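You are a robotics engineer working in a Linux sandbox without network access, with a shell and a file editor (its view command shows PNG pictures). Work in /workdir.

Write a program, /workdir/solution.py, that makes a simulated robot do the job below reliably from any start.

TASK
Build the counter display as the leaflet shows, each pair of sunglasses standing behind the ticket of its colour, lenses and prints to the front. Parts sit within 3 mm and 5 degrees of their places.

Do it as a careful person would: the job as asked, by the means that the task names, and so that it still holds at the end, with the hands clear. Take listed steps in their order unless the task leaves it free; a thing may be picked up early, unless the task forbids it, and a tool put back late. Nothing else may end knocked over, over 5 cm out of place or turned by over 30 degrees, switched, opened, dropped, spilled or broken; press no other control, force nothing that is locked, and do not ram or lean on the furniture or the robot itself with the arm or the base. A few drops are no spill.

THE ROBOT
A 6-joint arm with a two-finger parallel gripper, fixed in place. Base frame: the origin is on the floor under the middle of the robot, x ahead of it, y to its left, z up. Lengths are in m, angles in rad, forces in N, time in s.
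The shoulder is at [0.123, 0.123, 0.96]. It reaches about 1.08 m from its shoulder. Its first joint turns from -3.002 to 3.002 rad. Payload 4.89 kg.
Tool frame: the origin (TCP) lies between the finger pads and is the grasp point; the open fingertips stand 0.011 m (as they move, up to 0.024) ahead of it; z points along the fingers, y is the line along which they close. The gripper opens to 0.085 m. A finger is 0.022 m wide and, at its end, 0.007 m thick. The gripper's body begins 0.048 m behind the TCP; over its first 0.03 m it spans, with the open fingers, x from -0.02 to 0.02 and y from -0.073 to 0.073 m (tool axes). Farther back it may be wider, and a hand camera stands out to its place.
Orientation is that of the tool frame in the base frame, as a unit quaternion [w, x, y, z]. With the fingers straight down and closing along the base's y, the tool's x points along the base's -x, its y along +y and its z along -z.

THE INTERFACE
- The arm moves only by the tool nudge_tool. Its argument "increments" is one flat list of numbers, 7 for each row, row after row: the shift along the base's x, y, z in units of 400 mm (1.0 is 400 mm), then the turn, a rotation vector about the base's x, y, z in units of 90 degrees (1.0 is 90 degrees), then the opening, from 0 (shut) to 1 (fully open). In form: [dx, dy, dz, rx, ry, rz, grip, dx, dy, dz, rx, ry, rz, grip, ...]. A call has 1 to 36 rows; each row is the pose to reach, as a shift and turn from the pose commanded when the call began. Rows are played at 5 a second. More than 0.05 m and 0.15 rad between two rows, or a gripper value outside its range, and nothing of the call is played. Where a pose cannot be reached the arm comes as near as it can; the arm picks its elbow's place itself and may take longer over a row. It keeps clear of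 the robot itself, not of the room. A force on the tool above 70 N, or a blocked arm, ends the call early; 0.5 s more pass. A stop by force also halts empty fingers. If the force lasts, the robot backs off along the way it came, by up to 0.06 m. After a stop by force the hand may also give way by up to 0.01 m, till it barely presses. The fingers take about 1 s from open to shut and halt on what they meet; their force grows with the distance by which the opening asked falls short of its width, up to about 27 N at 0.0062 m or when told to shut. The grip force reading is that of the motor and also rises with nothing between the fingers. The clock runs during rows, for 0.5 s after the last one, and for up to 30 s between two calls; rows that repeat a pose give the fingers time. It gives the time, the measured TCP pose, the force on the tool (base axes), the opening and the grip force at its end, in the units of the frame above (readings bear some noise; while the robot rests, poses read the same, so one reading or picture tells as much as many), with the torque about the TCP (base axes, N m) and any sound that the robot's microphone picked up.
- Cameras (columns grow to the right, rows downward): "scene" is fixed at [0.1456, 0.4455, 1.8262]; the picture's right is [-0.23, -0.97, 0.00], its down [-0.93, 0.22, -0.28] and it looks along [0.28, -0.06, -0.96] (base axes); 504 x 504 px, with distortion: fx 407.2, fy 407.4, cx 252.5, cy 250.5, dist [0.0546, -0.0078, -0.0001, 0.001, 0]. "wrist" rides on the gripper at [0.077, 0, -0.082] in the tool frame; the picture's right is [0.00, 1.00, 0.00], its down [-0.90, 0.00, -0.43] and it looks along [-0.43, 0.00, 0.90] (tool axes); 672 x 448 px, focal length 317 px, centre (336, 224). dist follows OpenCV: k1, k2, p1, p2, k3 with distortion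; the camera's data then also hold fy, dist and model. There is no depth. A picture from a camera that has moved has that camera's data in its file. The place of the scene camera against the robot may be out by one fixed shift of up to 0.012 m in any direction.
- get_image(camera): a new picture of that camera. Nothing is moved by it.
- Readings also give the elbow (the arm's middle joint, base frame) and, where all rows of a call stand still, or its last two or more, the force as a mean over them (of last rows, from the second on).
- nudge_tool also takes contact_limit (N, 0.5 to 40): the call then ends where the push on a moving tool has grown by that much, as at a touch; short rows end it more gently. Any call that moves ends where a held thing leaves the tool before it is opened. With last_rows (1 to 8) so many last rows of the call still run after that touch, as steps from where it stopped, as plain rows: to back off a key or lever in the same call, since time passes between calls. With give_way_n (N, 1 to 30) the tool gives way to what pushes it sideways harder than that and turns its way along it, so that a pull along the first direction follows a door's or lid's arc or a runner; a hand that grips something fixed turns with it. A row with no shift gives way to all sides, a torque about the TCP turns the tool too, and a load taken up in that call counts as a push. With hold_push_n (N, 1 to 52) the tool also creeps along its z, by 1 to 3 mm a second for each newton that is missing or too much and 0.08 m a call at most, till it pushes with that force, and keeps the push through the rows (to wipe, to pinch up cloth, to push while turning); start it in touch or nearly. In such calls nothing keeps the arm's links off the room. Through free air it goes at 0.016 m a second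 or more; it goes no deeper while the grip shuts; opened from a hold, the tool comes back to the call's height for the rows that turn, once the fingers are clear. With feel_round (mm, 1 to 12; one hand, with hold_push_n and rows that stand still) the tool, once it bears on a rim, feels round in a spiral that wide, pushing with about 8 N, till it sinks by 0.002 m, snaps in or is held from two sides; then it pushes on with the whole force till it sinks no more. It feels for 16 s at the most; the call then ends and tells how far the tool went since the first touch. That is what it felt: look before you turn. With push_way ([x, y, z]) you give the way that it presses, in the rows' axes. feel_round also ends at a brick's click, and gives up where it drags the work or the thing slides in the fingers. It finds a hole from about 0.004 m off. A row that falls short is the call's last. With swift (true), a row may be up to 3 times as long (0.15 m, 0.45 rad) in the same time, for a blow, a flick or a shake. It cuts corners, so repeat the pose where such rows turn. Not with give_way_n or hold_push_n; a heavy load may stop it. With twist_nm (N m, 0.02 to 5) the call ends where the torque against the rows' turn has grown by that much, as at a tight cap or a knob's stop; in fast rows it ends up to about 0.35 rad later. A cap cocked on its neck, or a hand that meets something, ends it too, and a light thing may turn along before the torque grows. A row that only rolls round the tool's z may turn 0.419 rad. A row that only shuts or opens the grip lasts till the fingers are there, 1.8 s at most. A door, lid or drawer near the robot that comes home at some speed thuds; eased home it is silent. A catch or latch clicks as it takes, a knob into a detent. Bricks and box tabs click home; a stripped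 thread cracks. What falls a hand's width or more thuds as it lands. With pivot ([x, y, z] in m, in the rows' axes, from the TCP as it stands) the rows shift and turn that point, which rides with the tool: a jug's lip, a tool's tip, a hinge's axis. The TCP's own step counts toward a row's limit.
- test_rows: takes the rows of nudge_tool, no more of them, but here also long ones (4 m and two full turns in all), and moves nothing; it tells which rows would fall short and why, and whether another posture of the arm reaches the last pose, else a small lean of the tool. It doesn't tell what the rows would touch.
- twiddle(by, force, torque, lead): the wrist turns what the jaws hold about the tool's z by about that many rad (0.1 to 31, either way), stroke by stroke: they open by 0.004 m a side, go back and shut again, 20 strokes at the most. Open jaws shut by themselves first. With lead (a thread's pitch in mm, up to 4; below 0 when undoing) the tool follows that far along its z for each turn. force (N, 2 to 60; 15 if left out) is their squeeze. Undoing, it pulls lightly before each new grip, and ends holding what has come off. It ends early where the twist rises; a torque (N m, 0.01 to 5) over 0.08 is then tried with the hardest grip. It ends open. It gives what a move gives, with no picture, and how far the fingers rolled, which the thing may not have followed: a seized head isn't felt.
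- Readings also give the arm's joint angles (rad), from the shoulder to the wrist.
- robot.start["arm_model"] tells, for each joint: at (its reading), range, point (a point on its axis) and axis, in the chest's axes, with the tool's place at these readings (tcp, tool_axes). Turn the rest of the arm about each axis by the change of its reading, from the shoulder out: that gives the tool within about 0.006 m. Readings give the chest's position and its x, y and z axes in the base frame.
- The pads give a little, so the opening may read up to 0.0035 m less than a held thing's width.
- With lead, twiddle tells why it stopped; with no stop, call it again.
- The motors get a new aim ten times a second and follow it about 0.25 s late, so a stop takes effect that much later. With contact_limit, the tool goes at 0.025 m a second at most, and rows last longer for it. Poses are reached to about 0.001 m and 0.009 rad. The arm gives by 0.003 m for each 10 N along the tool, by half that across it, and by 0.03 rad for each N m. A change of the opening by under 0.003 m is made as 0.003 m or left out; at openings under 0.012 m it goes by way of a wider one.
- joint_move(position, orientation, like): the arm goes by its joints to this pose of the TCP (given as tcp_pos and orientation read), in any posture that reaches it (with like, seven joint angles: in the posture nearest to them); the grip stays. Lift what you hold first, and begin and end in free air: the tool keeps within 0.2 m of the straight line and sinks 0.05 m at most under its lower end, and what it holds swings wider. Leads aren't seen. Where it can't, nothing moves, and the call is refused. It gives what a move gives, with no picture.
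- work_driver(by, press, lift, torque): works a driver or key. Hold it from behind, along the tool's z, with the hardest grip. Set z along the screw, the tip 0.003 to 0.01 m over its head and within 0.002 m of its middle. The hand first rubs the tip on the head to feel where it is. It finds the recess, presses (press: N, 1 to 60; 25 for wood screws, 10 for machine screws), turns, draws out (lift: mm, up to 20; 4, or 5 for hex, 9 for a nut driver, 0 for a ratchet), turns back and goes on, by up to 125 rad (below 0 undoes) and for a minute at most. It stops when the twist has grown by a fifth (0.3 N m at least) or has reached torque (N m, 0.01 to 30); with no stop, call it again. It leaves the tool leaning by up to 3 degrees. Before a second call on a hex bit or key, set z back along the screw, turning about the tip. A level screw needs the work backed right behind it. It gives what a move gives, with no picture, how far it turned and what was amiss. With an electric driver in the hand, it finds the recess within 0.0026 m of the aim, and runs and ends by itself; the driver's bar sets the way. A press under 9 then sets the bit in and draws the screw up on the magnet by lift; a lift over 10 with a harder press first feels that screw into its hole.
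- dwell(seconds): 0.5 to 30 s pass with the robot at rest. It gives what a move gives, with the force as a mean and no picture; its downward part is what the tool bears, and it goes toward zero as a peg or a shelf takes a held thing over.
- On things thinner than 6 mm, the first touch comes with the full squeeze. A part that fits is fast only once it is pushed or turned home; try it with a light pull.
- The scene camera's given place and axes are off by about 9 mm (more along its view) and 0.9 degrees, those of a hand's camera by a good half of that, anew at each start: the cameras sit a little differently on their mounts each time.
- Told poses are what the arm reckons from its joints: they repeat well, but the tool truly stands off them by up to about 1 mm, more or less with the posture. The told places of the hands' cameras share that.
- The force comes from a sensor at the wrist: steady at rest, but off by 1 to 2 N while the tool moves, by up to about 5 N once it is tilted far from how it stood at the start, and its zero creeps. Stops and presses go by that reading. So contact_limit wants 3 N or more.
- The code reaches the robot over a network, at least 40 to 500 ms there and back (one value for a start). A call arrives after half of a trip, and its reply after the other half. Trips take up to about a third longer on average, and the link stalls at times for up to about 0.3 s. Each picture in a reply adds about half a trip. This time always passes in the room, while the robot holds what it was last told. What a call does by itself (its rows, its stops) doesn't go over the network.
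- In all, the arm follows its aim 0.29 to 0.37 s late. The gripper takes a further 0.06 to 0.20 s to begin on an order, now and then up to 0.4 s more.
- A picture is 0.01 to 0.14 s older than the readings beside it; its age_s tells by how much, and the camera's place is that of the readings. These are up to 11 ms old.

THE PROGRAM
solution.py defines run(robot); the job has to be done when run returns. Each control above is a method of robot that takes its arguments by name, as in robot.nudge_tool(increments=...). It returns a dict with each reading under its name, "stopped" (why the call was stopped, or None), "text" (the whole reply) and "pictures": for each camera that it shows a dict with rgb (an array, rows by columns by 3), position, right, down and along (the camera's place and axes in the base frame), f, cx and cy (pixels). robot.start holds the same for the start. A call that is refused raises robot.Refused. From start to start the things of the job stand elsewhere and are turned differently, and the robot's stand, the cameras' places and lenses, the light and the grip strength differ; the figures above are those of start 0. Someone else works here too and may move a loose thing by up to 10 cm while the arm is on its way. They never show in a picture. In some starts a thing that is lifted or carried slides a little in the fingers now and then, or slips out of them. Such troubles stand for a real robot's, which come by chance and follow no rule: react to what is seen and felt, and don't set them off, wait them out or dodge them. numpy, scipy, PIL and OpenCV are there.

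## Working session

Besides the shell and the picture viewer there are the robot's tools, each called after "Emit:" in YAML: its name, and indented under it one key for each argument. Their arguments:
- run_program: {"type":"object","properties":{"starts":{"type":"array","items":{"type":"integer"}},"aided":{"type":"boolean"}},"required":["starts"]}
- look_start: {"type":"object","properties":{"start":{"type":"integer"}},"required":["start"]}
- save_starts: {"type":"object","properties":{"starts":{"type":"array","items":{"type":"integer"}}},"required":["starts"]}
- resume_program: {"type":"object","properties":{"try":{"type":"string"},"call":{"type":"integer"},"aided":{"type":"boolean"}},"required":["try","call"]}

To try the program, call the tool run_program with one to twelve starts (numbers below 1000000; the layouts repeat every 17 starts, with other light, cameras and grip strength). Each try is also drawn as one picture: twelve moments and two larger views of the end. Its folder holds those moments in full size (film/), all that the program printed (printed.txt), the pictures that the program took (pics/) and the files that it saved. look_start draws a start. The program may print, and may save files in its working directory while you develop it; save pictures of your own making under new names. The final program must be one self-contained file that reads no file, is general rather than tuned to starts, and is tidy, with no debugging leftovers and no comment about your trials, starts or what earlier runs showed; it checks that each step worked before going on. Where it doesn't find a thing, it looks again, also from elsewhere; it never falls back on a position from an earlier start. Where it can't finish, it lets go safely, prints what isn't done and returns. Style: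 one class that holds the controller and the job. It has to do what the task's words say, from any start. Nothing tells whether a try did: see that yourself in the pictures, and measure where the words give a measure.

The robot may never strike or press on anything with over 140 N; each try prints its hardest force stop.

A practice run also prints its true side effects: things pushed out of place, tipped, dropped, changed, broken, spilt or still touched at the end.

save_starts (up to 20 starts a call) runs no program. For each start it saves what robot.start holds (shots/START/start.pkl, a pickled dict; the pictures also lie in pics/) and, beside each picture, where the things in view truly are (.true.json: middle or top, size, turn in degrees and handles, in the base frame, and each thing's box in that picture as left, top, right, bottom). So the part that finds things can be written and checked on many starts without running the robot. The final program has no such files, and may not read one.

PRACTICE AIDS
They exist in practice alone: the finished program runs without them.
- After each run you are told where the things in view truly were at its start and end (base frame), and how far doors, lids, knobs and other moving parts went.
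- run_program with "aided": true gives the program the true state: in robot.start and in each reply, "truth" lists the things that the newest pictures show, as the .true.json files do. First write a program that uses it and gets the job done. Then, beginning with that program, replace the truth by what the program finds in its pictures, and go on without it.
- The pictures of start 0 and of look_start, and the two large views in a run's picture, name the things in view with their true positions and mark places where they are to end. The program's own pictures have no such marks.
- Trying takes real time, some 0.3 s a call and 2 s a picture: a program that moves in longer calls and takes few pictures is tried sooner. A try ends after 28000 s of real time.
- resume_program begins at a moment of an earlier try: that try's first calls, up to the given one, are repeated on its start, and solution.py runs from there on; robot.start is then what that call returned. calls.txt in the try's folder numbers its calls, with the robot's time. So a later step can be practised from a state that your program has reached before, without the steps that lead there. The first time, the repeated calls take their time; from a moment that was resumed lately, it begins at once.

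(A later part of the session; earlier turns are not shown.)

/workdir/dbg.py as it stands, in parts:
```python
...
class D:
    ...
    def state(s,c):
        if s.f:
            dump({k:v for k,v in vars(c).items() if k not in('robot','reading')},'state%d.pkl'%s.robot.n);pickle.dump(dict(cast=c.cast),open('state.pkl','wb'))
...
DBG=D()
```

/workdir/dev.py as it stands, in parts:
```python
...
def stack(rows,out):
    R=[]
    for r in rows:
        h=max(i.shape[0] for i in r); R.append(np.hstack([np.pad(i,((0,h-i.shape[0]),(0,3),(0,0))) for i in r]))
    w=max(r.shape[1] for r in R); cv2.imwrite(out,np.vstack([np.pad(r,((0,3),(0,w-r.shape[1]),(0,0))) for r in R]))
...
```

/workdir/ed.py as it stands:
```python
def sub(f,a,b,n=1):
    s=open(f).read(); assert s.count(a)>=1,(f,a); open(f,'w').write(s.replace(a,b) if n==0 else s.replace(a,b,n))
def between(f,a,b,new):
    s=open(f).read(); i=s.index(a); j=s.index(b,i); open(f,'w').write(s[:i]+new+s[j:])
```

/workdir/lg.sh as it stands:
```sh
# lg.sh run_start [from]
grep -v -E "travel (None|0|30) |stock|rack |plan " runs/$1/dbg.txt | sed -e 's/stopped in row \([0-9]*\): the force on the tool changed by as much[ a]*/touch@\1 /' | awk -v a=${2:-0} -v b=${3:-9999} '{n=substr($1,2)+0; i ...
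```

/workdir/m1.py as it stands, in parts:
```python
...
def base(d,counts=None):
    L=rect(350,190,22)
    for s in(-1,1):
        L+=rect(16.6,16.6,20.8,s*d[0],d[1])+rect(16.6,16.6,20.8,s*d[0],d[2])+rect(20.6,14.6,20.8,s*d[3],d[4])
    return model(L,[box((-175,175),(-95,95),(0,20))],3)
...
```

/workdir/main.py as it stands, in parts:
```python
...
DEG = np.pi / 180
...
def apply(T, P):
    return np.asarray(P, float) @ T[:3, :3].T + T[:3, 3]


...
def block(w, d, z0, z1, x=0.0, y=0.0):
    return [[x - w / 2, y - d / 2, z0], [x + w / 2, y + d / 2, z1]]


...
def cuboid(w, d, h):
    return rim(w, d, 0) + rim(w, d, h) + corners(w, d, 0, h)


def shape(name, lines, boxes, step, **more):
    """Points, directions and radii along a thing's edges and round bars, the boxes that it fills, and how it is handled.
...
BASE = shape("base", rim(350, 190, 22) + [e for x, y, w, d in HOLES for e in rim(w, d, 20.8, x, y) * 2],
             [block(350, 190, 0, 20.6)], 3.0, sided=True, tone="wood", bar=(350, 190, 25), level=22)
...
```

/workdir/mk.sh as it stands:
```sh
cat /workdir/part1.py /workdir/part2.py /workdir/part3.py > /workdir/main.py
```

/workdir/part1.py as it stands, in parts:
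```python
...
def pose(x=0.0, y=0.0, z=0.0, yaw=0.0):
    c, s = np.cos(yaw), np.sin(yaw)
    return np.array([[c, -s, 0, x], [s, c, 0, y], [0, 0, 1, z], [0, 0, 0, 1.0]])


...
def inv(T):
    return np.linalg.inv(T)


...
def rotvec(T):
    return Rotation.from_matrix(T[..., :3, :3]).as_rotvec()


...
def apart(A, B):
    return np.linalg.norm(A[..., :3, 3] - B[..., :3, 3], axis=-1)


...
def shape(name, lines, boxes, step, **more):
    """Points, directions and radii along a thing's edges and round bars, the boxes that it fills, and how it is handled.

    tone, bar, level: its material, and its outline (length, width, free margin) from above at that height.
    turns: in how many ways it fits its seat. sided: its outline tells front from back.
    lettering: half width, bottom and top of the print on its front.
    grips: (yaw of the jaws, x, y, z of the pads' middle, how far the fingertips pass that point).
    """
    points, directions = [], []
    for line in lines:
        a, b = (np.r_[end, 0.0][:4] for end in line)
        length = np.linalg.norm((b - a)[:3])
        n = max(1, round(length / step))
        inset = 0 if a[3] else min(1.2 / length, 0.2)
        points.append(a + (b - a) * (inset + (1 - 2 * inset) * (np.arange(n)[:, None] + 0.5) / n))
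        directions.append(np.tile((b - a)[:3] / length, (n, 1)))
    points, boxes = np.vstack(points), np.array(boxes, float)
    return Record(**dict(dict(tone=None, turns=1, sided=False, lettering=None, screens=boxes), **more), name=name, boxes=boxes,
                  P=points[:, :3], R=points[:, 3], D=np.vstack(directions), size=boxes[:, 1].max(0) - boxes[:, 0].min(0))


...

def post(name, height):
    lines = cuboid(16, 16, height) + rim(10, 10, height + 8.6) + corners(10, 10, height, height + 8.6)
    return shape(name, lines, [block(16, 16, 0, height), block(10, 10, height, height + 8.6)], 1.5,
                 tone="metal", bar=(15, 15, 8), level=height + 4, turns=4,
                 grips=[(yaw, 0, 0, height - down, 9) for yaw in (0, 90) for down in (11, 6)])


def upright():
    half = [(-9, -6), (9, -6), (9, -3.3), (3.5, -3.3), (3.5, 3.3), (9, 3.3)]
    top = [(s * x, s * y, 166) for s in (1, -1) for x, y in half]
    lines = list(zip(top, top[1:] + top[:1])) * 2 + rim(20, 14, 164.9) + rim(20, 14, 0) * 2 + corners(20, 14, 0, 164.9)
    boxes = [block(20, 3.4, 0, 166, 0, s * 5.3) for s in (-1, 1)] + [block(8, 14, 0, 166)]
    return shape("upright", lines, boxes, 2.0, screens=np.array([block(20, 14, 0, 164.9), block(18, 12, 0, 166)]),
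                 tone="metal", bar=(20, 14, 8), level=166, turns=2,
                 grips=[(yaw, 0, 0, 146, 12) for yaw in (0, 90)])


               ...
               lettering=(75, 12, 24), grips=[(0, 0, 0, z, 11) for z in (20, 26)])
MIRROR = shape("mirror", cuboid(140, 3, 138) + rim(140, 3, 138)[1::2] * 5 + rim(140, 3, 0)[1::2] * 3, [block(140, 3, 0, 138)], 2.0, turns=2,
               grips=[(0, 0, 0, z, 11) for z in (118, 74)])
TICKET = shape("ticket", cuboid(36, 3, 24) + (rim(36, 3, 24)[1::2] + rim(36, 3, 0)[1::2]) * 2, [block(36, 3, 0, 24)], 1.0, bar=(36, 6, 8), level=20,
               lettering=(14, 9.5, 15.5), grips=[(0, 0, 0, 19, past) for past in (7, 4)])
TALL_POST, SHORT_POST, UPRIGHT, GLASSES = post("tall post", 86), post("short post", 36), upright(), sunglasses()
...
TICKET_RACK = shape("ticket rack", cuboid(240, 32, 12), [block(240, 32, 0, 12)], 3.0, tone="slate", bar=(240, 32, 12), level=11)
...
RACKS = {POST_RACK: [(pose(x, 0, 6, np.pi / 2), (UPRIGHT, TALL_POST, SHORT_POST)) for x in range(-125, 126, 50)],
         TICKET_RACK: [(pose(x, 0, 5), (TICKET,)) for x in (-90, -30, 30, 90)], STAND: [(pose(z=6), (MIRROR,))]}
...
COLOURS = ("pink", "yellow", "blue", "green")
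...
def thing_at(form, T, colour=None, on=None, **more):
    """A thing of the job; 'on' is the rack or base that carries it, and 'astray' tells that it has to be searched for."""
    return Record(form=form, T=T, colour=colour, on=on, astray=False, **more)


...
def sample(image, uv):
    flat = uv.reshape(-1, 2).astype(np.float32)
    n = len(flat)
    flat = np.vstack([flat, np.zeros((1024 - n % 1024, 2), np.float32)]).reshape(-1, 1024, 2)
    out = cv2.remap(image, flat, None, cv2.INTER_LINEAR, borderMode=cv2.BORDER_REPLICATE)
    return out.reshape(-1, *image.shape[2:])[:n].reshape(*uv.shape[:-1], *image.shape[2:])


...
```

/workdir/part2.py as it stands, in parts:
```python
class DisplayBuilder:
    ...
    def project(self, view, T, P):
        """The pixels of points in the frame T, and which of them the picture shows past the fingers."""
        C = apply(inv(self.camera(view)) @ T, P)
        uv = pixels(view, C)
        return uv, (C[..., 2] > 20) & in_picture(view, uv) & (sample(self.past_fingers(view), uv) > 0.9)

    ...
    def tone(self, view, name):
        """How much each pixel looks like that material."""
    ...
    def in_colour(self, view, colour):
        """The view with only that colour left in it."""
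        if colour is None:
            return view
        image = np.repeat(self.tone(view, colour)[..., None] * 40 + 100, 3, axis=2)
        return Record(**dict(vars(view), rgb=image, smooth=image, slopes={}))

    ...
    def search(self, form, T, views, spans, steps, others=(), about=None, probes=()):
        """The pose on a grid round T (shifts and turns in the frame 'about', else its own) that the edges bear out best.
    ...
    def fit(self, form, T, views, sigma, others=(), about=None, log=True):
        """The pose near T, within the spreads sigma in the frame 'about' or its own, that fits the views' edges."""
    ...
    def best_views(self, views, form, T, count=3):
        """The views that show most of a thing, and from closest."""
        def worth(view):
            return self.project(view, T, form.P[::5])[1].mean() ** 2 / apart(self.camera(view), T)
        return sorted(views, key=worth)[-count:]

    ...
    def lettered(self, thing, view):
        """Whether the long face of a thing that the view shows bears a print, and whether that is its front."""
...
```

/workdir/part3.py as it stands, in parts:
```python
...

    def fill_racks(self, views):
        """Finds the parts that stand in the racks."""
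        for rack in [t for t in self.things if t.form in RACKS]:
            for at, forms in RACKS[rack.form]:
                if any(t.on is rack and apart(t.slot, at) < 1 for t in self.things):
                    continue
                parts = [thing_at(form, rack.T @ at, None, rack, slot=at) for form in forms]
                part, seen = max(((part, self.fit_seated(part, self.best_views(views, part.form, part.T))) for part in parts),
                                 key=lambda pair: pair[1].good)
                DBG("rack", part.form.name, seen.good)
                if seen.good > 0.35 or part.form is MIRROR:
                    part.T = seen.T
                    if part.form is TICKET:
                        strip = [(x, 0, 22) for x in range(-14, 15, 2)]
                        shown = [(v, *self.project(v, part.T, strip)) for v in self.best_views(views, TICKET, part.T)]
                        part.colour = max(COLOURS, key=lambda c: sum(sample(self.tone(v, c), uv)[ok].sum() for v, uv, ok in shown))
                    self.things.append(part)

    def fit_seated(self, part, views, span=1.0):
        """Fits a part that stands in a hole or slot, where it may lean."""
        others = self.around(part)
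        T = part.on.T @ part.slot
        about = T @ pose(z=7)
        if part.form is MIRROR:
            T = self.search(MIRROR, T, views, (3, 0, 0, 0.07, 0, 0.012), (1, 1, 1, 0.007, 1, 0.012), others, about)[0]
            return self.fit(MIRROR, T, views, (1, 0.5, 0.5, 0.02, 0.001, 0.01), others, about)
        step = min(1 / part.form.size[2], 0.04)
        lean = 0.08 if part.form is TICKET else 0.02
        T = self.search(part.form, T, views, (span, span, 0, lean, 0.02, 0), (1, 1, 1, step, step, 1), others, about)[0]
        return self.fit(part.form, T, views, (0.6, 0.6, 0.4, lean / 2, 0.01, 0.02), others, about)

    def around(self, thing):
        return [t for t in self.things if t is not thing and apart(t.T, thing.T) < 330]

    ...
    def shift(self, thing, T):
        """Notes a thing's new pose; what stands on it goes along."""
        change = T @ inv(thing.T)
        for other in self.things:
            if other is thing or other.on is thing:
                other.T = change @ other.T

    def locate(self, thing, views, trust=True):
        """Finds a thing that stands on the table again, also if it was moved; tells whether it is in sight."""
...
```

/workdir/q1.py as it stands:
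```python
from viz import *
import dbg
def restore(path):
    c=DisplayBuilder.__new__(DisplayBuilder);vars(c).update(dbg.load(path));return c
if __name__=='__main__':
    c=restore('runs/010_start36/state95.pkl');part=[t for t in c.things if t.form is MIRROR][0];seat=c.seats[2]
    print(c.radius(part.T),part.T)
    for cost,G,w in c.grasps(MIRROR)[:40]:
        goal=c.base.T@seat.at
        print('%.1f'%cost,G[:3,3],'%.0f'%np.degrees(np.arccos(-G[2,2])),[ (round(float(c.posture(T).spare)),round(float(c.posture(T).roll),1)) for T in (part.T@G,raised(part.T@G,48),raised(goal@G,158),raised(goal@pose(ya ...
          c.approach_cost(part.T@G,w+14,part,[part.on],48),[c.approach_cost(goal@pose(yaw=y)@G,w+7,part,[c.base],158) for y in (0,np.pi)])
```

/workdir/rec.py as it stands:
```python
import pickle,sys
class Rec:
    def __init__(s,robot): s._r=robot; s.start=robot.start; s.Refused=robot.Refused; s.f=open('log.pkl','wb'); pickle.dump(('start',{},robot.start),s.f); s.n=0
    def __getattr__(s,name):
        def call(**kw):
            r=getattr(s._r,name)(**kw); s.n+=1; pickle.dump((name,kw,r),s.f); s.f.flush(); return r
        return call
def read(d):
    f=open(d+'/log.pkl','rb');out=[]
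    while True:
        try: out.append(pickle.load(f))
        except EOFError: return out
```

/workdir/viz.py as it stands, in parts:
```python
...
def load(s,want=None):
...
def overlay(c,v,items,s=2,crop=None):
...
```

View /workdir/v/a.png

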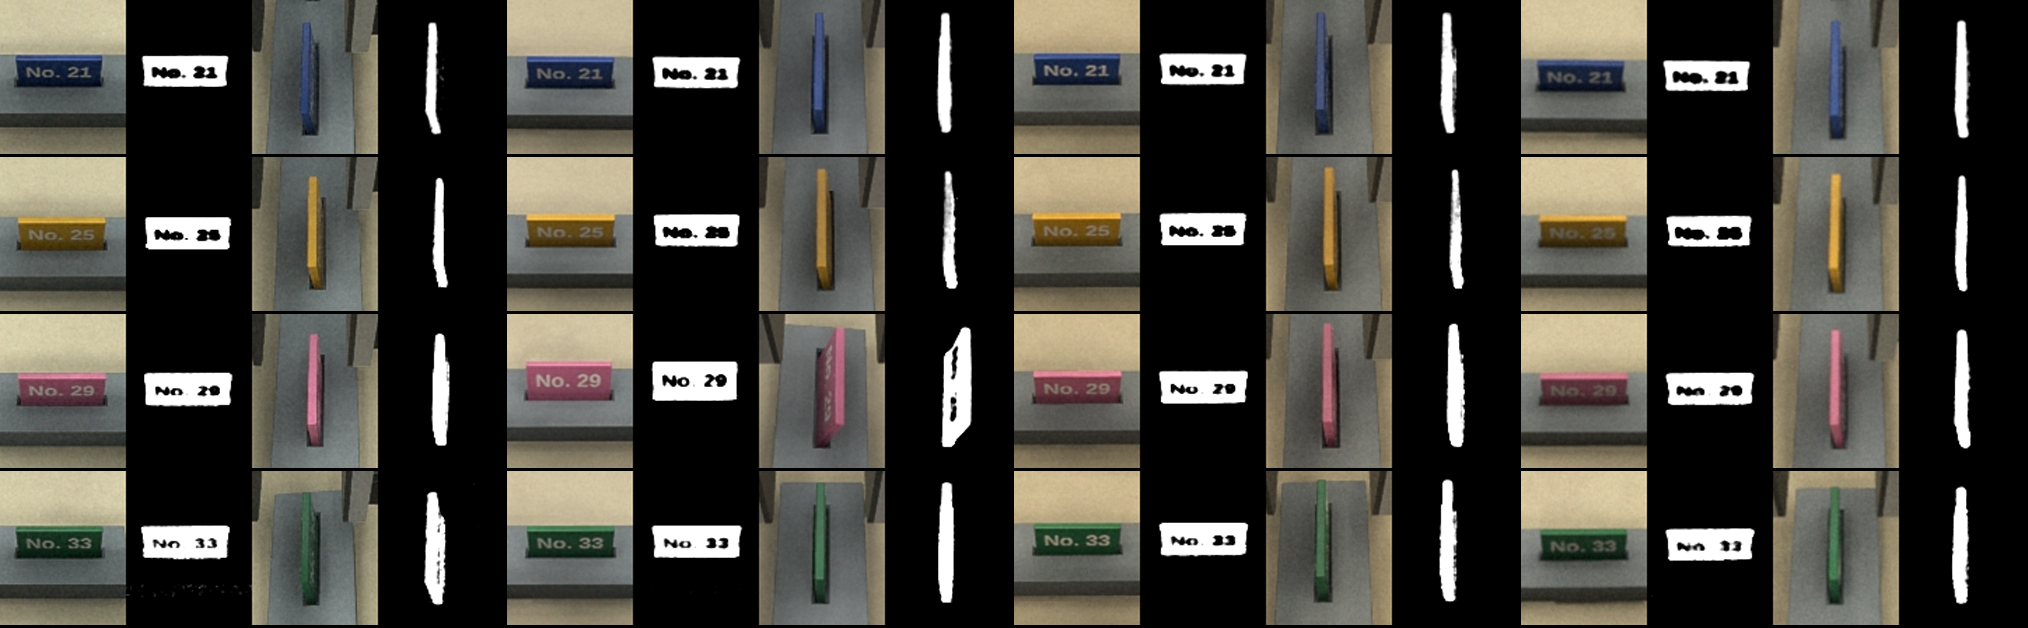

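```bash
cd /workdir && cp part1.py p1_v5.py && cp part2.py p2_v5.py && cp part3.py p3_v5.py && python3 - <<'E'
from ed import *
between('part3.py','    def fill_racks','    def around','''    def fill_racks(self, views):
        """Finds the parts that stand in the racks."""
        for rack in [t for t in self.things if t.form in RACKS]:
            for at, forms in RACKS[rack.form]:
                if any(t.on is rack and apart(t.slot, at) < 1 for t in self.things):
                    continue
                parts = [thing_at(form, rack.T @ at, None, rack, slot=at) for form in forms]
                if rack.form is TICKET_RACK:
                    strip = [(x, y, 20) for x in range(-14, 15, 2) for y in range(-3, 4)]
                    shown = [(v, *self.project(v, parts[0].T, strip)) for v in self.best_views(views, TICKET, parts[0].T)]
                    parts[0].colour = max(COLOURS, key=lambda c: sum(sample(self.tone(v, c), uv)[ok].sum() for v, uv, ok in shown))
                part, seen = max(((part, self.fit_seated(part, self.best_views(views, part.form, part.T))) for part in parts),
                                 key=lambda pair: pair[1].good)
                DBG("rack", part.form.name, seen.good)
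                if seen.good > 0.35 or part.form is MIRROR:
                    part.T = seen.T
                    self.things.append(part)

    def fit_seated(self, part, views):
        """Fits a part that stands in a hole or slot, where it may lean."""
        form, others, T = part.form, self.around(part), part.on.T @ part.slot
        about = T @ pose(z=5)
        spans, steps, sigma = form.play
        for scale in (1, 0.4):
            T = self.search(form, T, [self.in_colour(view, part.colour) for view in views], np.multiply(spans, scale),
                            np.multiply(steps, 0.5 + scale / 2), others, about)[0]
        return self.fit(form, T, views, sigma, others, about)

''')
sub('part1.py','''tone="metal", bar=(15, 15, 8), level=height + 4, turns=4,''','''tone="metal", bar=(15, 15, 8), level=height + 4, turns=4, play=peg_play(height),''')
sub('part1.py','''tone="metal", bar=(20, 14, 8), level=166, turns=2,''','''tone="metal", bar=(20, 14, 8), level=166, turns=2, play=peg_play(166),''')
sub('part1.py','''def post(name, height):''','''def peg_play(height):
    return (1, 1, 0, 0.05, 0.05, 0), (1, 1, 1, 1.2 / height, 1.2 / height, 1), (0.6, 0.6, 0.4, 0.01, 0.01, 0.02)


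def post(name, height):''')
sub('part1.py','''2.0, turns=2,
               grips=[(0, 0, 0, z, 11) for z in (118, 74)])''','''2.0, turns=2,
               play=((3, 0, 0, 0.07, 0, 0.012), (1, 1, 1, 0.007, 1, 0.012), (1, 0.5, 0.5, 0.02, 0.001, 0.01)),
               grips=[(0, 0, 0, z, 11) for z in (118, 74)])''')
sub('part1.py','''               lettering=(14, 9.5, 15.5), grips''','''               play=((2, 1, 0, 0.3, 0, 0.03), (1, 1, 1, 0.03, 1, 0.03), (0.6, 0.4, 0.3, 0.02, 0.005, 0.015)),
               lettering=(14, 9.5, 15.5), grips''')
sub('part1.py','''    grips: (yaw''','''    play: how it may shift and lean in a rack, as the spans and steps of a search and the spreads of a fit.
    grips: (yaw''')
E
sh mk.sh; cat > t7.py <<'E'
from viz import *
from q1 import restore
import time
rows=[]
for r in sys.argv[1:]:
    txt=open('runs/'+r+'/dbg.txt').read().split('\n')
    st=[int(l.split()[0][1:]) for l in txt if '===== ticket' in l][:4]
    ns=[(int(l.split()[0][1:]),l.split()[3]) for l in txt if 'lettering ticket' in l][:4]
    c0,V,F,L=load('runs/'+r,{n+k for n,_ in ns for k in(-2,0,2)});row=[]
    for s,(n,col) in zip(st,ns):
        c=restore('runs/%s/state%d.pkl'%(r,s));p=[t for t in c.things if t.form is TICKET and t.colour==col][0]
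        c.shift(p.on,[f for f in F if f['form']=='ticket rack' and f['n']<=n][-1]['T']) if 0 else c.locate(p.on,[V[n-2]])
        t=time.time();a=c.fit_seated(p,[V[n-2]]);b=c.fit_seated(p,[V[n-2],V[n]]);p.T=b.T
        e=c.fit(TICKET,b.T,[V[n+2]],(1.2,1.2,.3,.004,.004,.02),c.around(p))
        rel=lambda T:(lambda M:np.r_[M[:3,3],np.degrees(rotvec(M))].round(1))(inv(p.on.T@p.slot)@T)
        print(r,n,col,'%.2f'%a.good,rel(a.T),'%.2f'%b.good,rel(b.T),'%.2f'%e.good,e.x[:3],c.lettered(p,V[n]),'%.1fs'%(time.time()-t))
        row+= [overlay(c,V[m],[(TICKET,T,c.around(p))],2,12) for m,T in((n-2,b.T),(n,b.T),(n+2,e.T))]
    rows.append(row)
stack(rows,'v/a.png')
E
python3 t7.py 017_start42 017_start39 017_start38 016_start40 016_start41
```

```text
017_start42 326 blue 0.68 [ 0.2 -1.2 -0.  -3.8  0.   0.1] 0.82 [ 0.3 -0.3  0.  -1.3  0.   0.1] 0.90 [ 0.81 -0.23 -0.05] (np.True_, np.False_) 0.3s
017_start42 349 yellow 1.00 [ 0.1 -2.9  0.  -8.   0.  -0.1] 1.00 [-0.1 -2.6 -0.1 -7.3  0.  -0.1] 0.84 [ 0.13 -0.12 -0.03] (np.True_, np.False_) 0.3s
017_start42 371 pink 1.00 [-0.2 -0.9 -0.1 -3.7  0.  -0. ] 1.00 [-0.2 -1.5 -0.2 -5.1 -0.  -0. ] 0.92 [ 0.25 -0.1   0.  ] (np.True_, np.False_) 0.3s
017_start42 394 green 0.62 [-0.1 -0.3  0.  -3.3  0.   0.1] 0.88 [-0.1  1.   0.   0.1 -0.   0.1] 0.75 [ 0.1   0.06 -0.03] (np.True_, np.False_) 0.3s
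017_start39 337 blue 0.59 [-0.5  0.3 -0.   3.5 -0.   0.3] 0.81 [ 0.3  1.9 -0.   5.5  0.1  0.4] 0.90 [ 0.2  -0.68  0.01] (np.True_, np.True_) 0.3s
017_start39 373 yellow 1.00 [ 0.3  0.5 -0.   2.6 -0.  -0.4] 0.96 [ 0.9  2.8  0.8  8.  -0.1  0.1] 0.82 [ 0.05 -0.36 -0.13] (np.True_, np.True_) 0.3s
017_start39 398 pink 0.83 [-0.6  2.7  0.2 13.5 -0.1 -0.2] 0.60 [  0.6  -2.6   0.3 -18.3   0.1  -0.8] 0.73 [ 0.92 -1.18 -0.04] (np.True_, np.True_) 0.3s
017_start39 422 green 0.62 [-1.2  0.3  0.   3.3 -0.  -0.1] 0.80 [-0.   1.5  0.6  4.1 -0.   0. ] 0.89 [ 0.25 -0.85 -0.03] (np.True_, np.True_) 0.3s
017_start38 363 blue 0.61 [ 0.4  0.4 -0.1  1.   0.  -0.1] 0.81 [ 0.4  2.3  0.1  3.7  0.  -0.1] 0.67 [ 0.7   0.04 -0.08] (np.True_, np.True_) 0.2s
017_start38 388 yellow 1.00 [ 0.   0.9  0.   3.4 -0.  -0.1] 0.64 [ 0.5  2.9  0.1  8.  -0.  -0.2] 0.78 [ 0.92 -0.19 -0.03] (np.True_, np.True_) 0.2s
017_start38 410 pink 1.00 [-0.5  0.2 -0.   2.   0.  -0.2] 0.95 [ 0.3  2.1  0.9  6.  -0.  -0. ] 0.84 [ 0.27 -0.46 -0.06] (np.True_, np.True_) 0.2s
017_start38 444 green 0.61 [ 0.   0.1 -0.  -0.2  0.   0.1] 0.83 [ 0.1  2.   0.7  2.4 -0.   0.2] 0.80 [ 0.47 -0.35 -0.05] (np.True_, np.True_) 0.2s
016_start40 300 blue 0.68 [ 0.8 -2.6  0.1 -9.   0.  -0.1] 0.82 [ 0.2  1.6 -0.5  0.9  0.1 -0.3] 0.69 [ 0.56 -0.15 -0.06] (np.True_, np.False_) 0.2s
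016_start40 323 yellow 0.90 [-0.5  1.1  0.1  0.6  0.   0. ] 0.97 [ 0.1 -2.8  0.3 -8.6  0.   0. ] 0.82 [0.51 0.39 0.01] (np.True_, np.False_) 0.2s
016_start40 347 pink 0.97 [ 0.8 -1.8  0.  -6.1  0.   0. ] 0.96 [ 0.5 -0.5 -0.1 -3.1  0.   0. ] 0.96 [0.33 0.25 0.02] (np.True_, np.False_) 0.2s
016_start40 373 green 0.61 [ 1.1 -1.6  0.  -6.8  0.  -0. ] 0.94 [ 0.6 -0.6 -0.1 -3.1 -0.   0.1] 0.83 [0.32 0.59 0.01] (np.True_, np.False_) 0.2s
016_start41 312 blue 0.60 [ 0.3 -0.6 -0.   1.1  0.   0. ] 0.82 [0.1 2.5 0.4 6.5 0.1 0. ] 0.80 [ 0.32 -0.34 -0.07] (np.True_, np.True_) 0.2s
016_start41 334 yellow 0.90 [ 0.6  3.2  0.1  9.2  0.1 -0.2] 0.96 [ 0.1  2.8  0.5  8.   0.1 -0.1] 0.71 [ 0.79 -0.25 -0.  ] (np.True_, np.True_) 0.2s
016_start41 396 pink 1.00 [-0.3  1.8 -0.   6.2 -0.  -0. ] 0.99 [-0.2  0.7  0.3  3.3 -0.  -0. ] 0.90 [ 0.58 -0.36  0.01] (np.True_, np.True_) 0.2s
016_start41 419 green 0.57 [-1.2  1.2  0.   5.8 -0.   0. ] 0.82 [-0.3  2.5  0.6  6.7  0.1 -0. ] 0.85 [ 0.52 -0.54  0.01] (np.True_, np.True_) 0.2s
```

View /workdir/v/a.png

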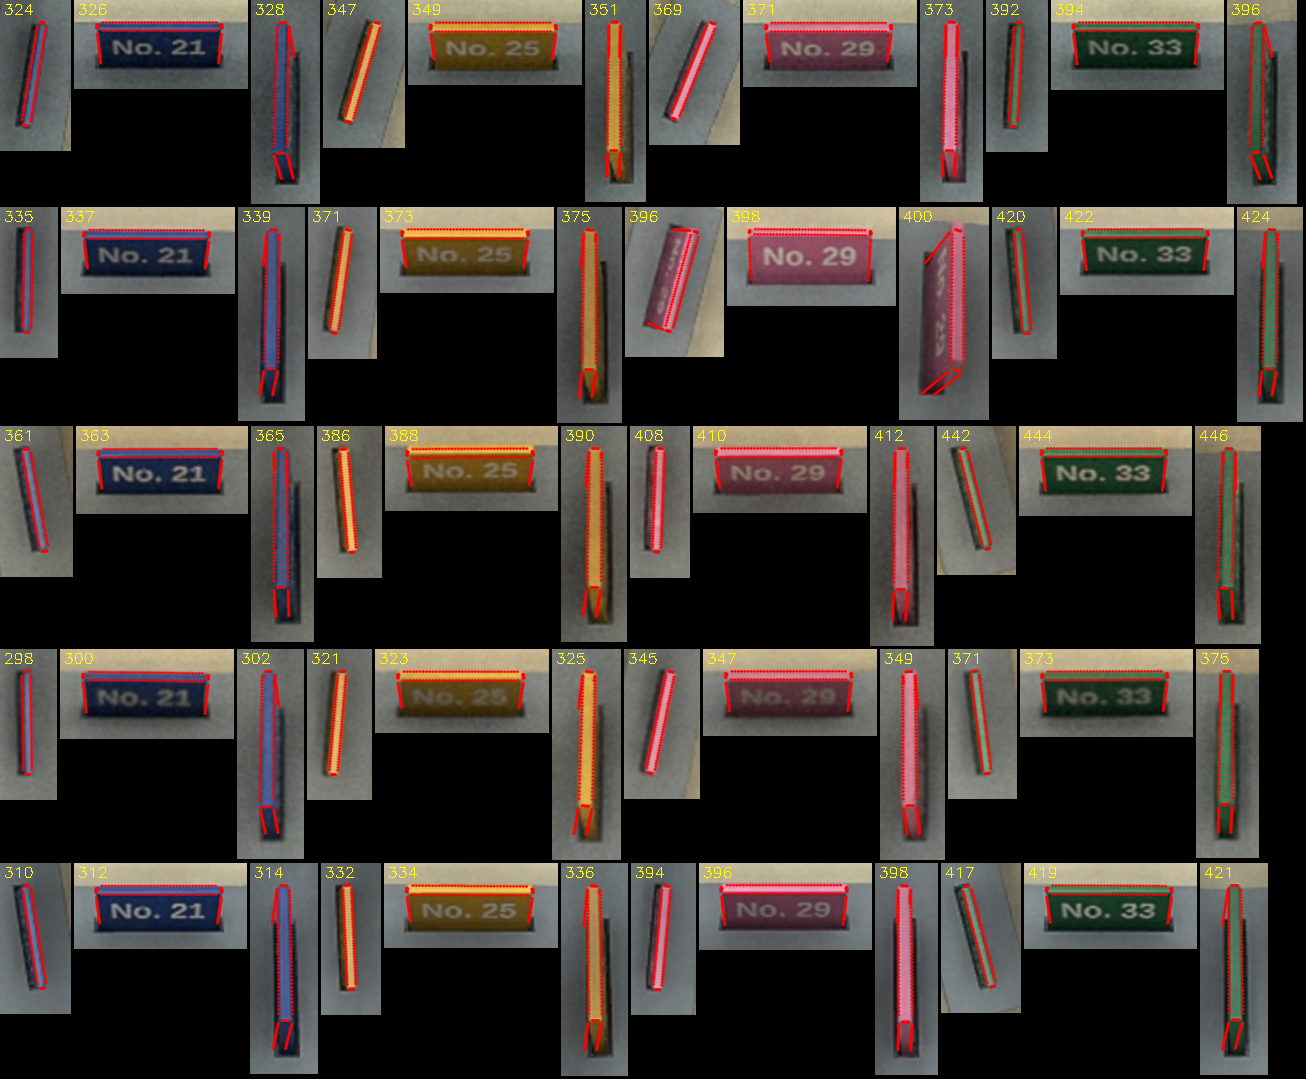

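```bash
cd /workdir && for r in runs/016* runs/017*; do awk -v r=${r:5} '/=====/{t=$3" "$4} /insert/&&(t~/post|upright|header|mirror|cradle/){print r,t,$0}' $r/dbg.txt; done | awk '{l=$0; split($0,a,")"); split(a[2],b," "); if (b[1]>2.5 || $0!~/\(0 0\)/ || prev) print; prev=(b[1]>2.5)}' | cut -c1-130
```

```text
017_start35 tall post #178 insert (0 0) 13.0 [-0.50 0.30 -0.50] [-0.13 -1.20 13.1]
017_start35 tall post #189 insert (0 0) 0.09 [0.60 0.30 1.00] [0.07 -0.29 0.09]
017_start37 upright None #66 insert (0 0) 16.5 [0.30 -0.10 0.50] [0.49 -0.19 16.5]
017_start37 upright None #77 insert (0 0) 1.02 [0.10 -0.10 0.20] [-0.15 2.27 1.02]
017_start37 header None #149 insert (0 0) 3.72 [0.20 0.90 0.00] [0.06 -0.22 3.72]
017_start37 tall post #170 insert (0 0) 0.53 [0.70 0.50 -0.40] [0.34 -0.48 0.54]
017_start37 short post #216 insert (0 0) 14.2 [0.30 0.30 -0.10] [0.04 -0.88 14.2]
017_start37 short post #230 insert (0 0) 13.6 [-1.20 -1.10 -1.70] [0.23 -0.30 13.6]
017_start37 short post #236 insert (1.20 0) 0.87 [-0.50 1.30 0.00] [0.64 0.34 0.81]
017_start38 short post #212 insert (0 0) 14.0 [-0.60 0.90 0.00] [-0.33 -0.00 14.0]
017_start38 short post #226 insert (0 0) 15.7 [-0.10 1.50 0.50] [-0.13 -0.05 15.7]
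017_start38 short post #233 insert (1.20 0) 16.3 [-0.40 0.90 -0.50] [0.61 0.21 16.0]
017_start38 short post #239 insert (-1.20 0) 2.23 [0.20 1.50 0.60] [-0.39 -0.22 1.88]
017_start39 mirror None #108 insert (0 0) 8.44 [-2.40 -0.60 1.20] [-0.30 -0.20 8.43]
017_start39 header None #133 insert (0 0) 2.20 [0.00 0.80 0.80] [0.83 0.30 2.20]
017_start39 tall post #153 insert (0 0) 13.7 [1.00 1.20 -2.30] [0.37 -1.46 13.7]
017_start39 tall post #167 insert (0 0) 0.76 [1.70 1.60 0.20] [0.58 -1.43 0.77]
017_start42 short post #188 insert (0 0) 12.4 [-1.10 -1.40 -1.90] [-0.32 0.27 12.4]
017_start42 short post #199 insert (0 0) -0.08 [0.80 0.50 0.10] [-0.21 0.14 -0.08]
017_start42 short post #220 insert (0 0) 13.3 [1.00 -0.20 -0.70] [-0.07 -0.39 13.3]
017_start42 short post #233 insert (0 0) -0.09 [0.70 0.50 0.60] [0.35 -0.33 -0.09]
```

```bash
cd /workdir && python3 - <<'E'
import rec,glob,numpy as np
from main import pose,apply,inv,DEG
np.set_printoptions(suppress=True,precision=1)
for d in sorted(glob.glob('runs/01[67]*')):
    L=rec.read(d);B=None;last={}
    for n,(a,k,r) in enumerate(L):
        tr=r.get('truth') or [];tr=tr['things'] if isinstance(tr,dict) else tr
        for t in tr:
            if 'display base' in t['name']: B=pose(t['centre'][0]*1000,t['centre'][1]*1000,740,t['yaw']*DEG);by=t['yaw']
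        for t in tr:
            if any(x in t['name'] for x in('header','mirror','upright')) and 'stand' not in t['name'] and B is not None:
                p=apply(inv(B),np.array(t['centre'])*1000);last[(t['name'],p[0]>40)]=(n,p,t.get('tilt',0),t.get('size'))
    print(d,last)
print(set(t['name'] for a,k,r in L for t in (r.get('truth') or [])))
E
python3 viz.py runs/017_start39 2 2 131:header 137:header 114 116
```

```text
runs/016_start40 {}
runs/016_start41 {('grooved upright', np.False_): (523, array([-75.1,  73.4,  89. ]), 0, [0.02, 0.014, 0.166]), ('grooved upright', np.True_): (523, array([75.6, 74.4, 89. ]), 0, [0.02, 0.014, 0.166]), ('acrylic mirror', np.False_): (523, array([ 1.3, 73.5, 91. ]), 0, [0.14, 0.004, 0.138])}
runs/016_start42 {}
runs/017_start34 {}
runs/017_start35 {}
runs/017_start36 {('grooved upright', np.False_): (431, array([-75. ,  75.4,  89. ]), 0, [0.02, 0.014, 0.166]), ('grooved upright', np.True_): (431, array([75.4, 75. , 89. ]), 0, [0.02, 0.014, 0.166]), ('acrylic mirror', np.False_): (431, array([ 0.1, 74.5, 91. ]), 0, [0.14, 0.004, 0.138])}
runs/017_start37 {}
runs/017_start38 {}
runs/017_start39 {}
runs/017_start42 {}
runs/017_start45 {}
{'blue ticket', 'green ticket', 'short post', 'display base', 'tall post', 'pink ticket', 'yellow sunglasses', 'pink sunglasses', 'blue sunglasses', 'display cradle', 'yellow ticket'}Traceback (most recent call last):
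  File "/workdir/viz.py", line 40, in <module>
    ims=[overlay(c,V[int(a[0])],items(F,int(a[0]),(a[1] or '-') if len(a)>1 else None),s,25 if len(a)>1 else None) for a in specs]
                   ~^^^^^^^^^^^
KeyError: 131
```

View /workdir/v/a.png

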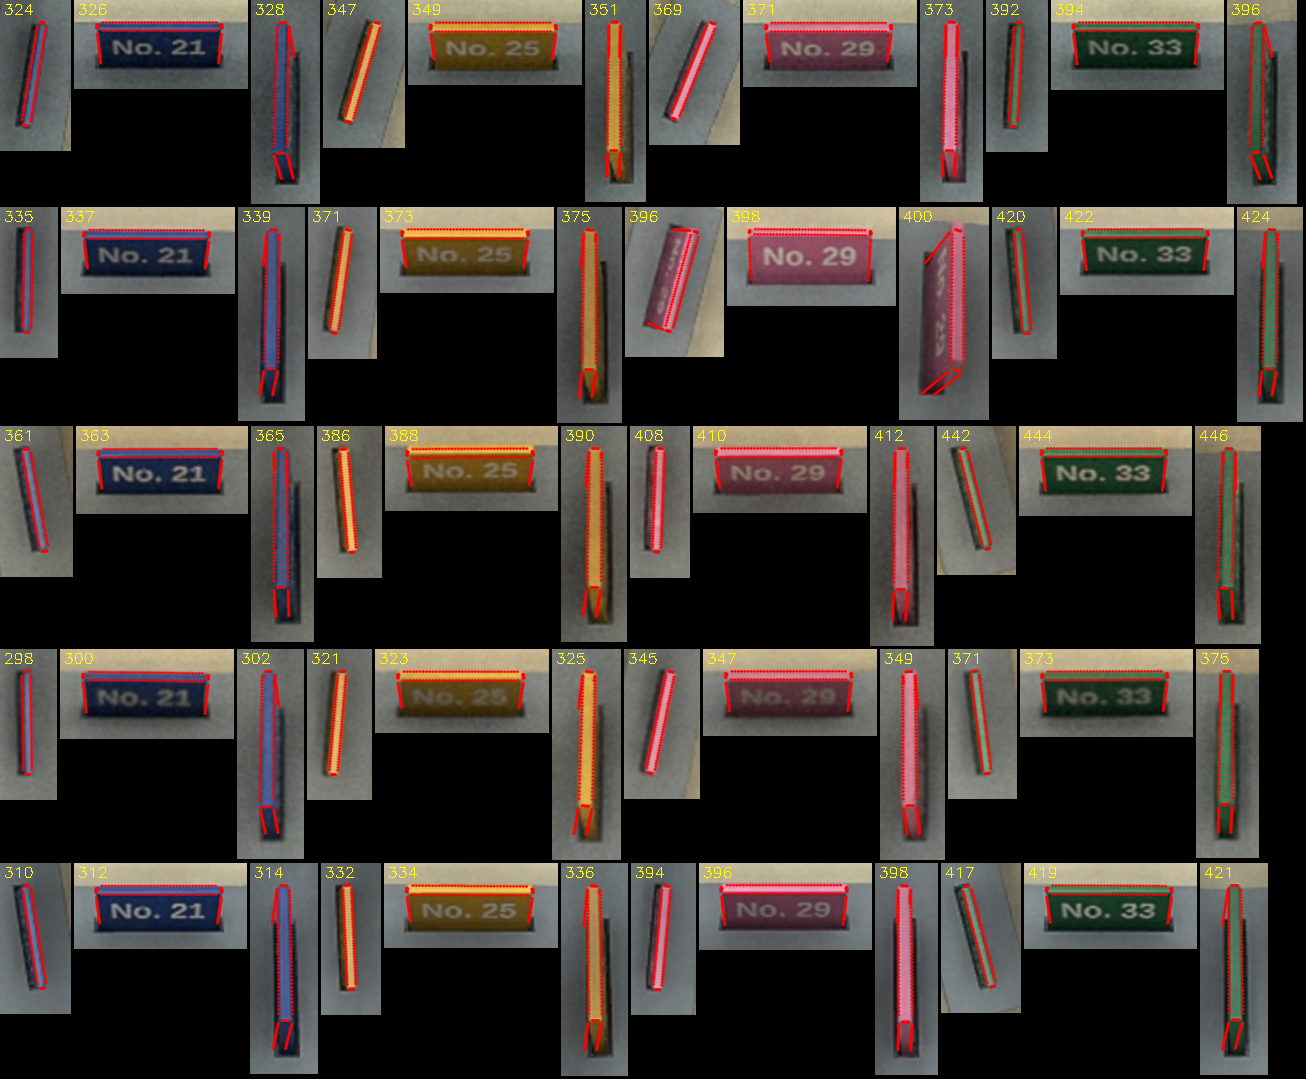

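```bash
cd /workdir && sh lg.sh 017_start39 112 137 | grep -v align; cat > t8.py <<'E'
from viz import *
from q1 import restore
import re
ims=[]
for r in sys.argv[1:]:
    L=rec.read('runs/'+r);ns=[n for n,(a,k,_) in enumerate(L) if a=='get_image'][-2:]
    c0,V,F,L=load('runs/'+r,set(ns));s=max(int(re.findall(r'state(\d+)',p)[0]) for p in glob.glob('runs/%s/state?*[0-9].pkl'%r))
    c=restore('runs/%s/state%d.pkl'%(r,s));vs=[V[n] for n in ns]
    B=c.fit(BASE,c.base.T,vs,(2,2,1,.002,.002,.005),c.around(c.base)).T
    for ln in (194,196,198,200,202):
        f=shape('h',cuboid(ln,26,36),[block(ln,26,0,36)],2.0)
        e=c.fit(f,B@pose(0,74,160),vs,(3,3,3,.02,.02,.02));M=inv(B@pose(0,74,160))@e.T
        print(r,ln,'%.2f'%e.good,e.count,M[:3,3],np.degrees(rotvec(M)))
        if ln==196: ims.append([overlay(c,v,[(f,e.T,())],3,25) for v in vs])
stack(ims[:2],'v/a.png')
E
python3 t8.py 017_start39 017_start38 016_start40
```

```text
#112 placed mirror 0.58 294 [-1.46 -2.21 -0.00] [-0.53 -0.08 -0.05]
#112 ===== header None [0.00 74.0 160.0]
#116 lettering header None 0.16 False
#116 grasp 4.92 [0.00 0.00 39.0] 0.00 48.0
#118 pregrasp 0.97 205 [0.74 -0.48 -0.09] [-0.00 -0.00 -0.13]
#121 gripped 25.9 26.0 [-0.70 0.70 1.00] [-0.28 0.35 0.09]
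#123 held header  (0.65 0.95 [-0.00 -0.23 0.02] 0.04) 
#125 held header  (0.53 0.99 [-0.00 -0.24 0.10] 0.02) 
#127 held header  (0.52 0.96 [-0.00 -0.08 0.95] -0.21) 
#127 base 0.50 185 [-1.04 0.29 -0.34] -0.28
#127 carrier upright 0.48 201 [0.92 0.41 -0.18] [-0.31 -0.08 0.50]
#127 carrier upright 0.00 0 [-0.08 0.07 0.19] [-0.17 -0.02 -0.17]
#133   move touch@19 [0.57 -0.75 8.20] gap 25.9 F [0.00 0.80 0.80] ()
#133 insert (0 0) 2.20 [0.00 0.80 0.80] [0.83 0.30 2.20]
#137 placed header 0.97 204 [3.33 1.49 0.93] [0.06 -0.09 -0.34]
#137 ===== tall post None [-85.0 16.0 6.00]
017_start39 194 0.34 724 [-0.15  1.05 -0.26] [3.33 0.55 0.49]
017_start39 196 0.41 724 [-0.71  0.16  0.26] [1.13 1.42 0.26]
017_start39 198 0.41 738 [ 1.19 -0.41  0.28] [ 3.45 -0.44 -0.39]
017_start39 200 0.29 741 [-0.28 -0.86  0.96] [ 2.2   0.05 -1.6 ]
017_start39 202 0.29 743 [ 0.43 -0.11  0.53] [ 2.16  0.26 -1.27]
017_start38 194 0.63 759 [-0.62  0.24 -1.81] [-0.08  0.31  0.26]
017_start38 196 0.66 765 [-1.11  0.96 -2.16] [-0.04  0.14 -0.07]
017_start38 198 0.64 771 [ 0.16  0.69 -2.04] [-0.07  0.05 -0.23]
017_start38 200 0.61 778 [ 1.21 -0.04 -1.64] [-0.05 -0.18 -0.65]
017_start38 202 0.53 782 [ 0.56 -3.42  0.29] [0.18 0.2  0.12]
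016_start40 194 0.61 705 [ 0.18 -0.35  1.87] [ 0.55 -0.05 -0.07]
016_start40 196 0.54 710 [-0.46  0.46  1.36] [ 0.4  -0.19 -0.43]
016_start40 198 0.52 717 [-0.26  1.36  0.94] [ 0.46 -0.11 -0.31]
016_start40 200 0.53 716 [0.55 2.22 0.51] [0.49 0.15 0.18]
016_start40 202 0.54 720 [-0.3   3.05  0.1 ] [ 0.53 -0.11 -0.31]
```

View /workdir/v/a.png

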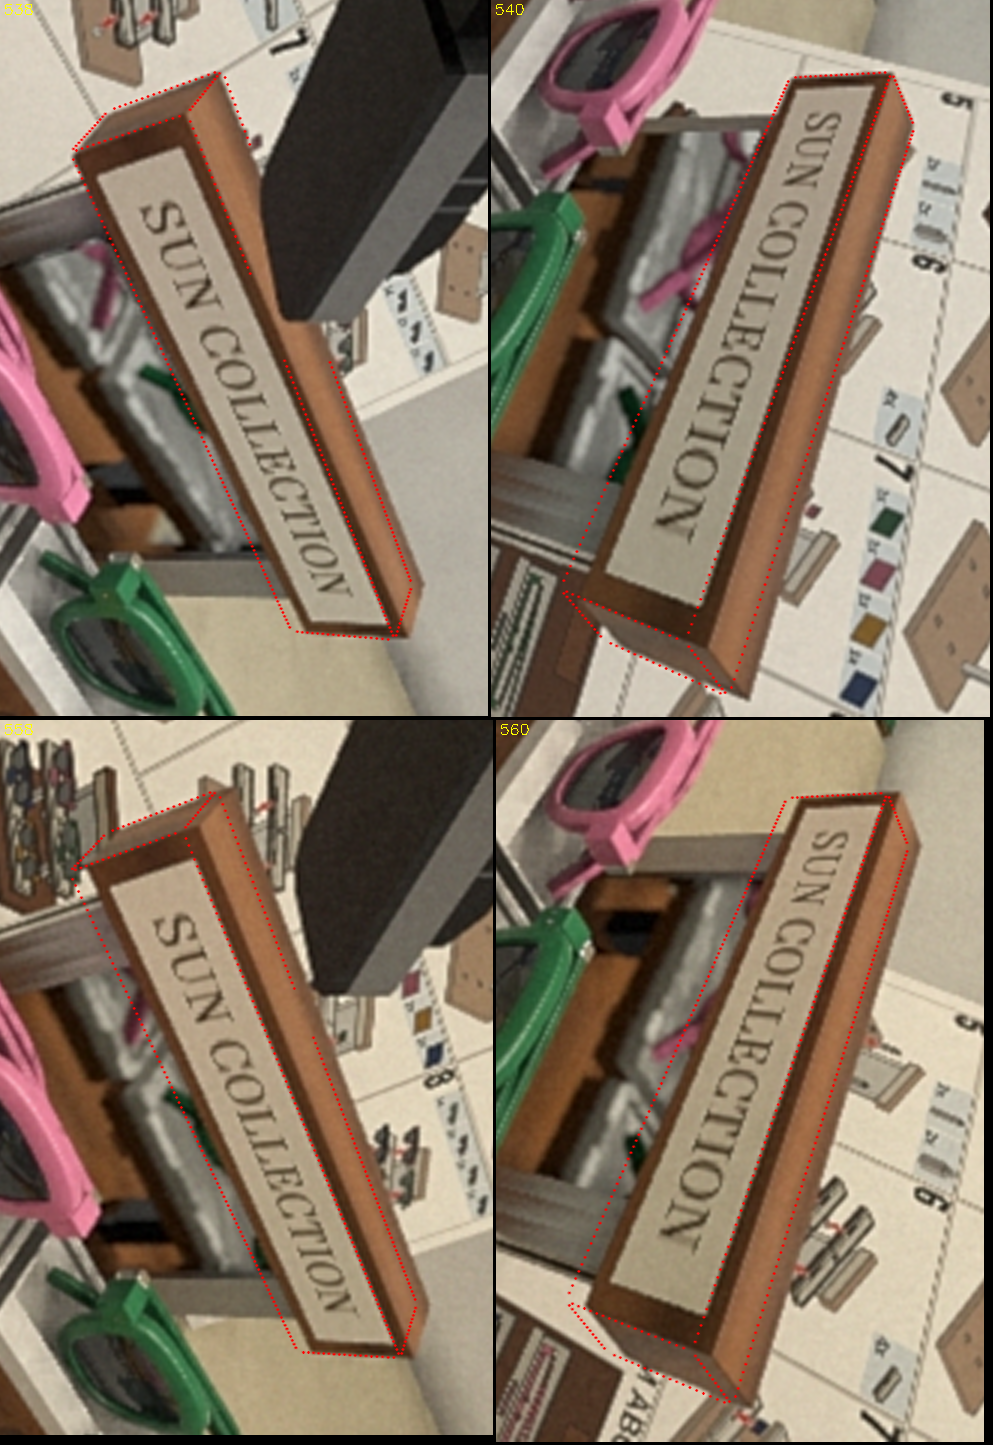

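```bash
cd /workdir && sed -i 's/        e=c.fit(f,B@pose(0,74,160),vs,(3,3,3,.02,.02,.02));/        T=c.search(f,B@pose(0,74,163),vs,(3,5,5,0,0.02,0),(1,1,1,1,0.01,1))[0];e=c.fit(f,T,vs,(2,2,2,.02,.01,.01));/; s/(194,196,198,200,202)/(194,196,198)/' t8.py && python3 t8.py 017_start39 017_start38 016_start40 017_start42; grep -h -A12 "===== header" runs/01[67]*/dbg.txt | grep insert; grep -h "insert" <(for r in runs/01[67]*; do awk '/=====/{t=$3} t=="header"' $r/dbg.txt; done)
```

```text
017_start39 194 0.82 713 [0.12 1.35 1.86] [ 0.22 -0.46 -0.44]
017_start39 196 0.79 719 [-0.19 -0.11  2.58] [ 0.16 -0.    0.38]
017_start39 198 0.80 717 [0.78 0.93 2.06] [0.18 0.25 0.89]
017_start38 194 0.84 745 [-1.29  3.18  1.36] [ 0.29  0.11 -0.04]
017_start38 196 0.87 751 [-1.15  1.16  2.42] [ 0.32  0.09 -0.07]
017_start38 198 0.86 757 [-2.68  2.11  1.95] [ 0.35 -0.33 -0.86]
016_start40 194 0.66 705 [ 0.34 -0.39  2.28] [ 0.53 -0.23  0.01]
016_start40 196 0.60 711 [0.52 0.33 1.93] [ 0.45 -0.29  0.  ]
016_start40 198 0.57 705 [ 2.65  3.86 -0.26] [ 0.61 -0.15 -0.31]
017_start42 194 0.58 696 [ 0.37  3.9  -0.87] [ 0.15  0.08 -0.01]
017_start42 196 0.65 704 [0.16 1.39 0.36] [0.06 0.16 0.12]
017_start42 198 0.56 704 [ 2.98  5.17 -1.48] [ 0.21 -0.07 -0.32]
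#117 insert (0 0) 1.09 [0.10 -0.30 0.60] [-0.03 0.24 1.09]
#131 insert (0 0) 1.93 [0.00 -0.30 0.40] [-0.30 0.30 1.93]
#118 insert (0 0) 2.09 [0.40 0.10 0.20] [-0.38 0.36 2.09]
#158 insert (0 0) 0.51 [-0.50 -0.30 0.90] [0.46 0.09 0.51]
#145 insert (0 0) 1.46 [-0.30 -0.30 0.90] [0.36 0.50 1.47]
#149 insert (0 0) 3.72 [0.20 0.90 0.00] [0.06 -0.22 3.72]
#146 insert (0 0) 1.96 [0.60 0.80 0.40] [-0.33 0.19 1.96]
#133 insert (0 0) 2.20 [0.00 0.80 0.80] [0.83 0.30 2.20]
#123 insert (0 0) 2.12 [0.20 0.30 0.40] [-0.17 -0.03 2.12]
```

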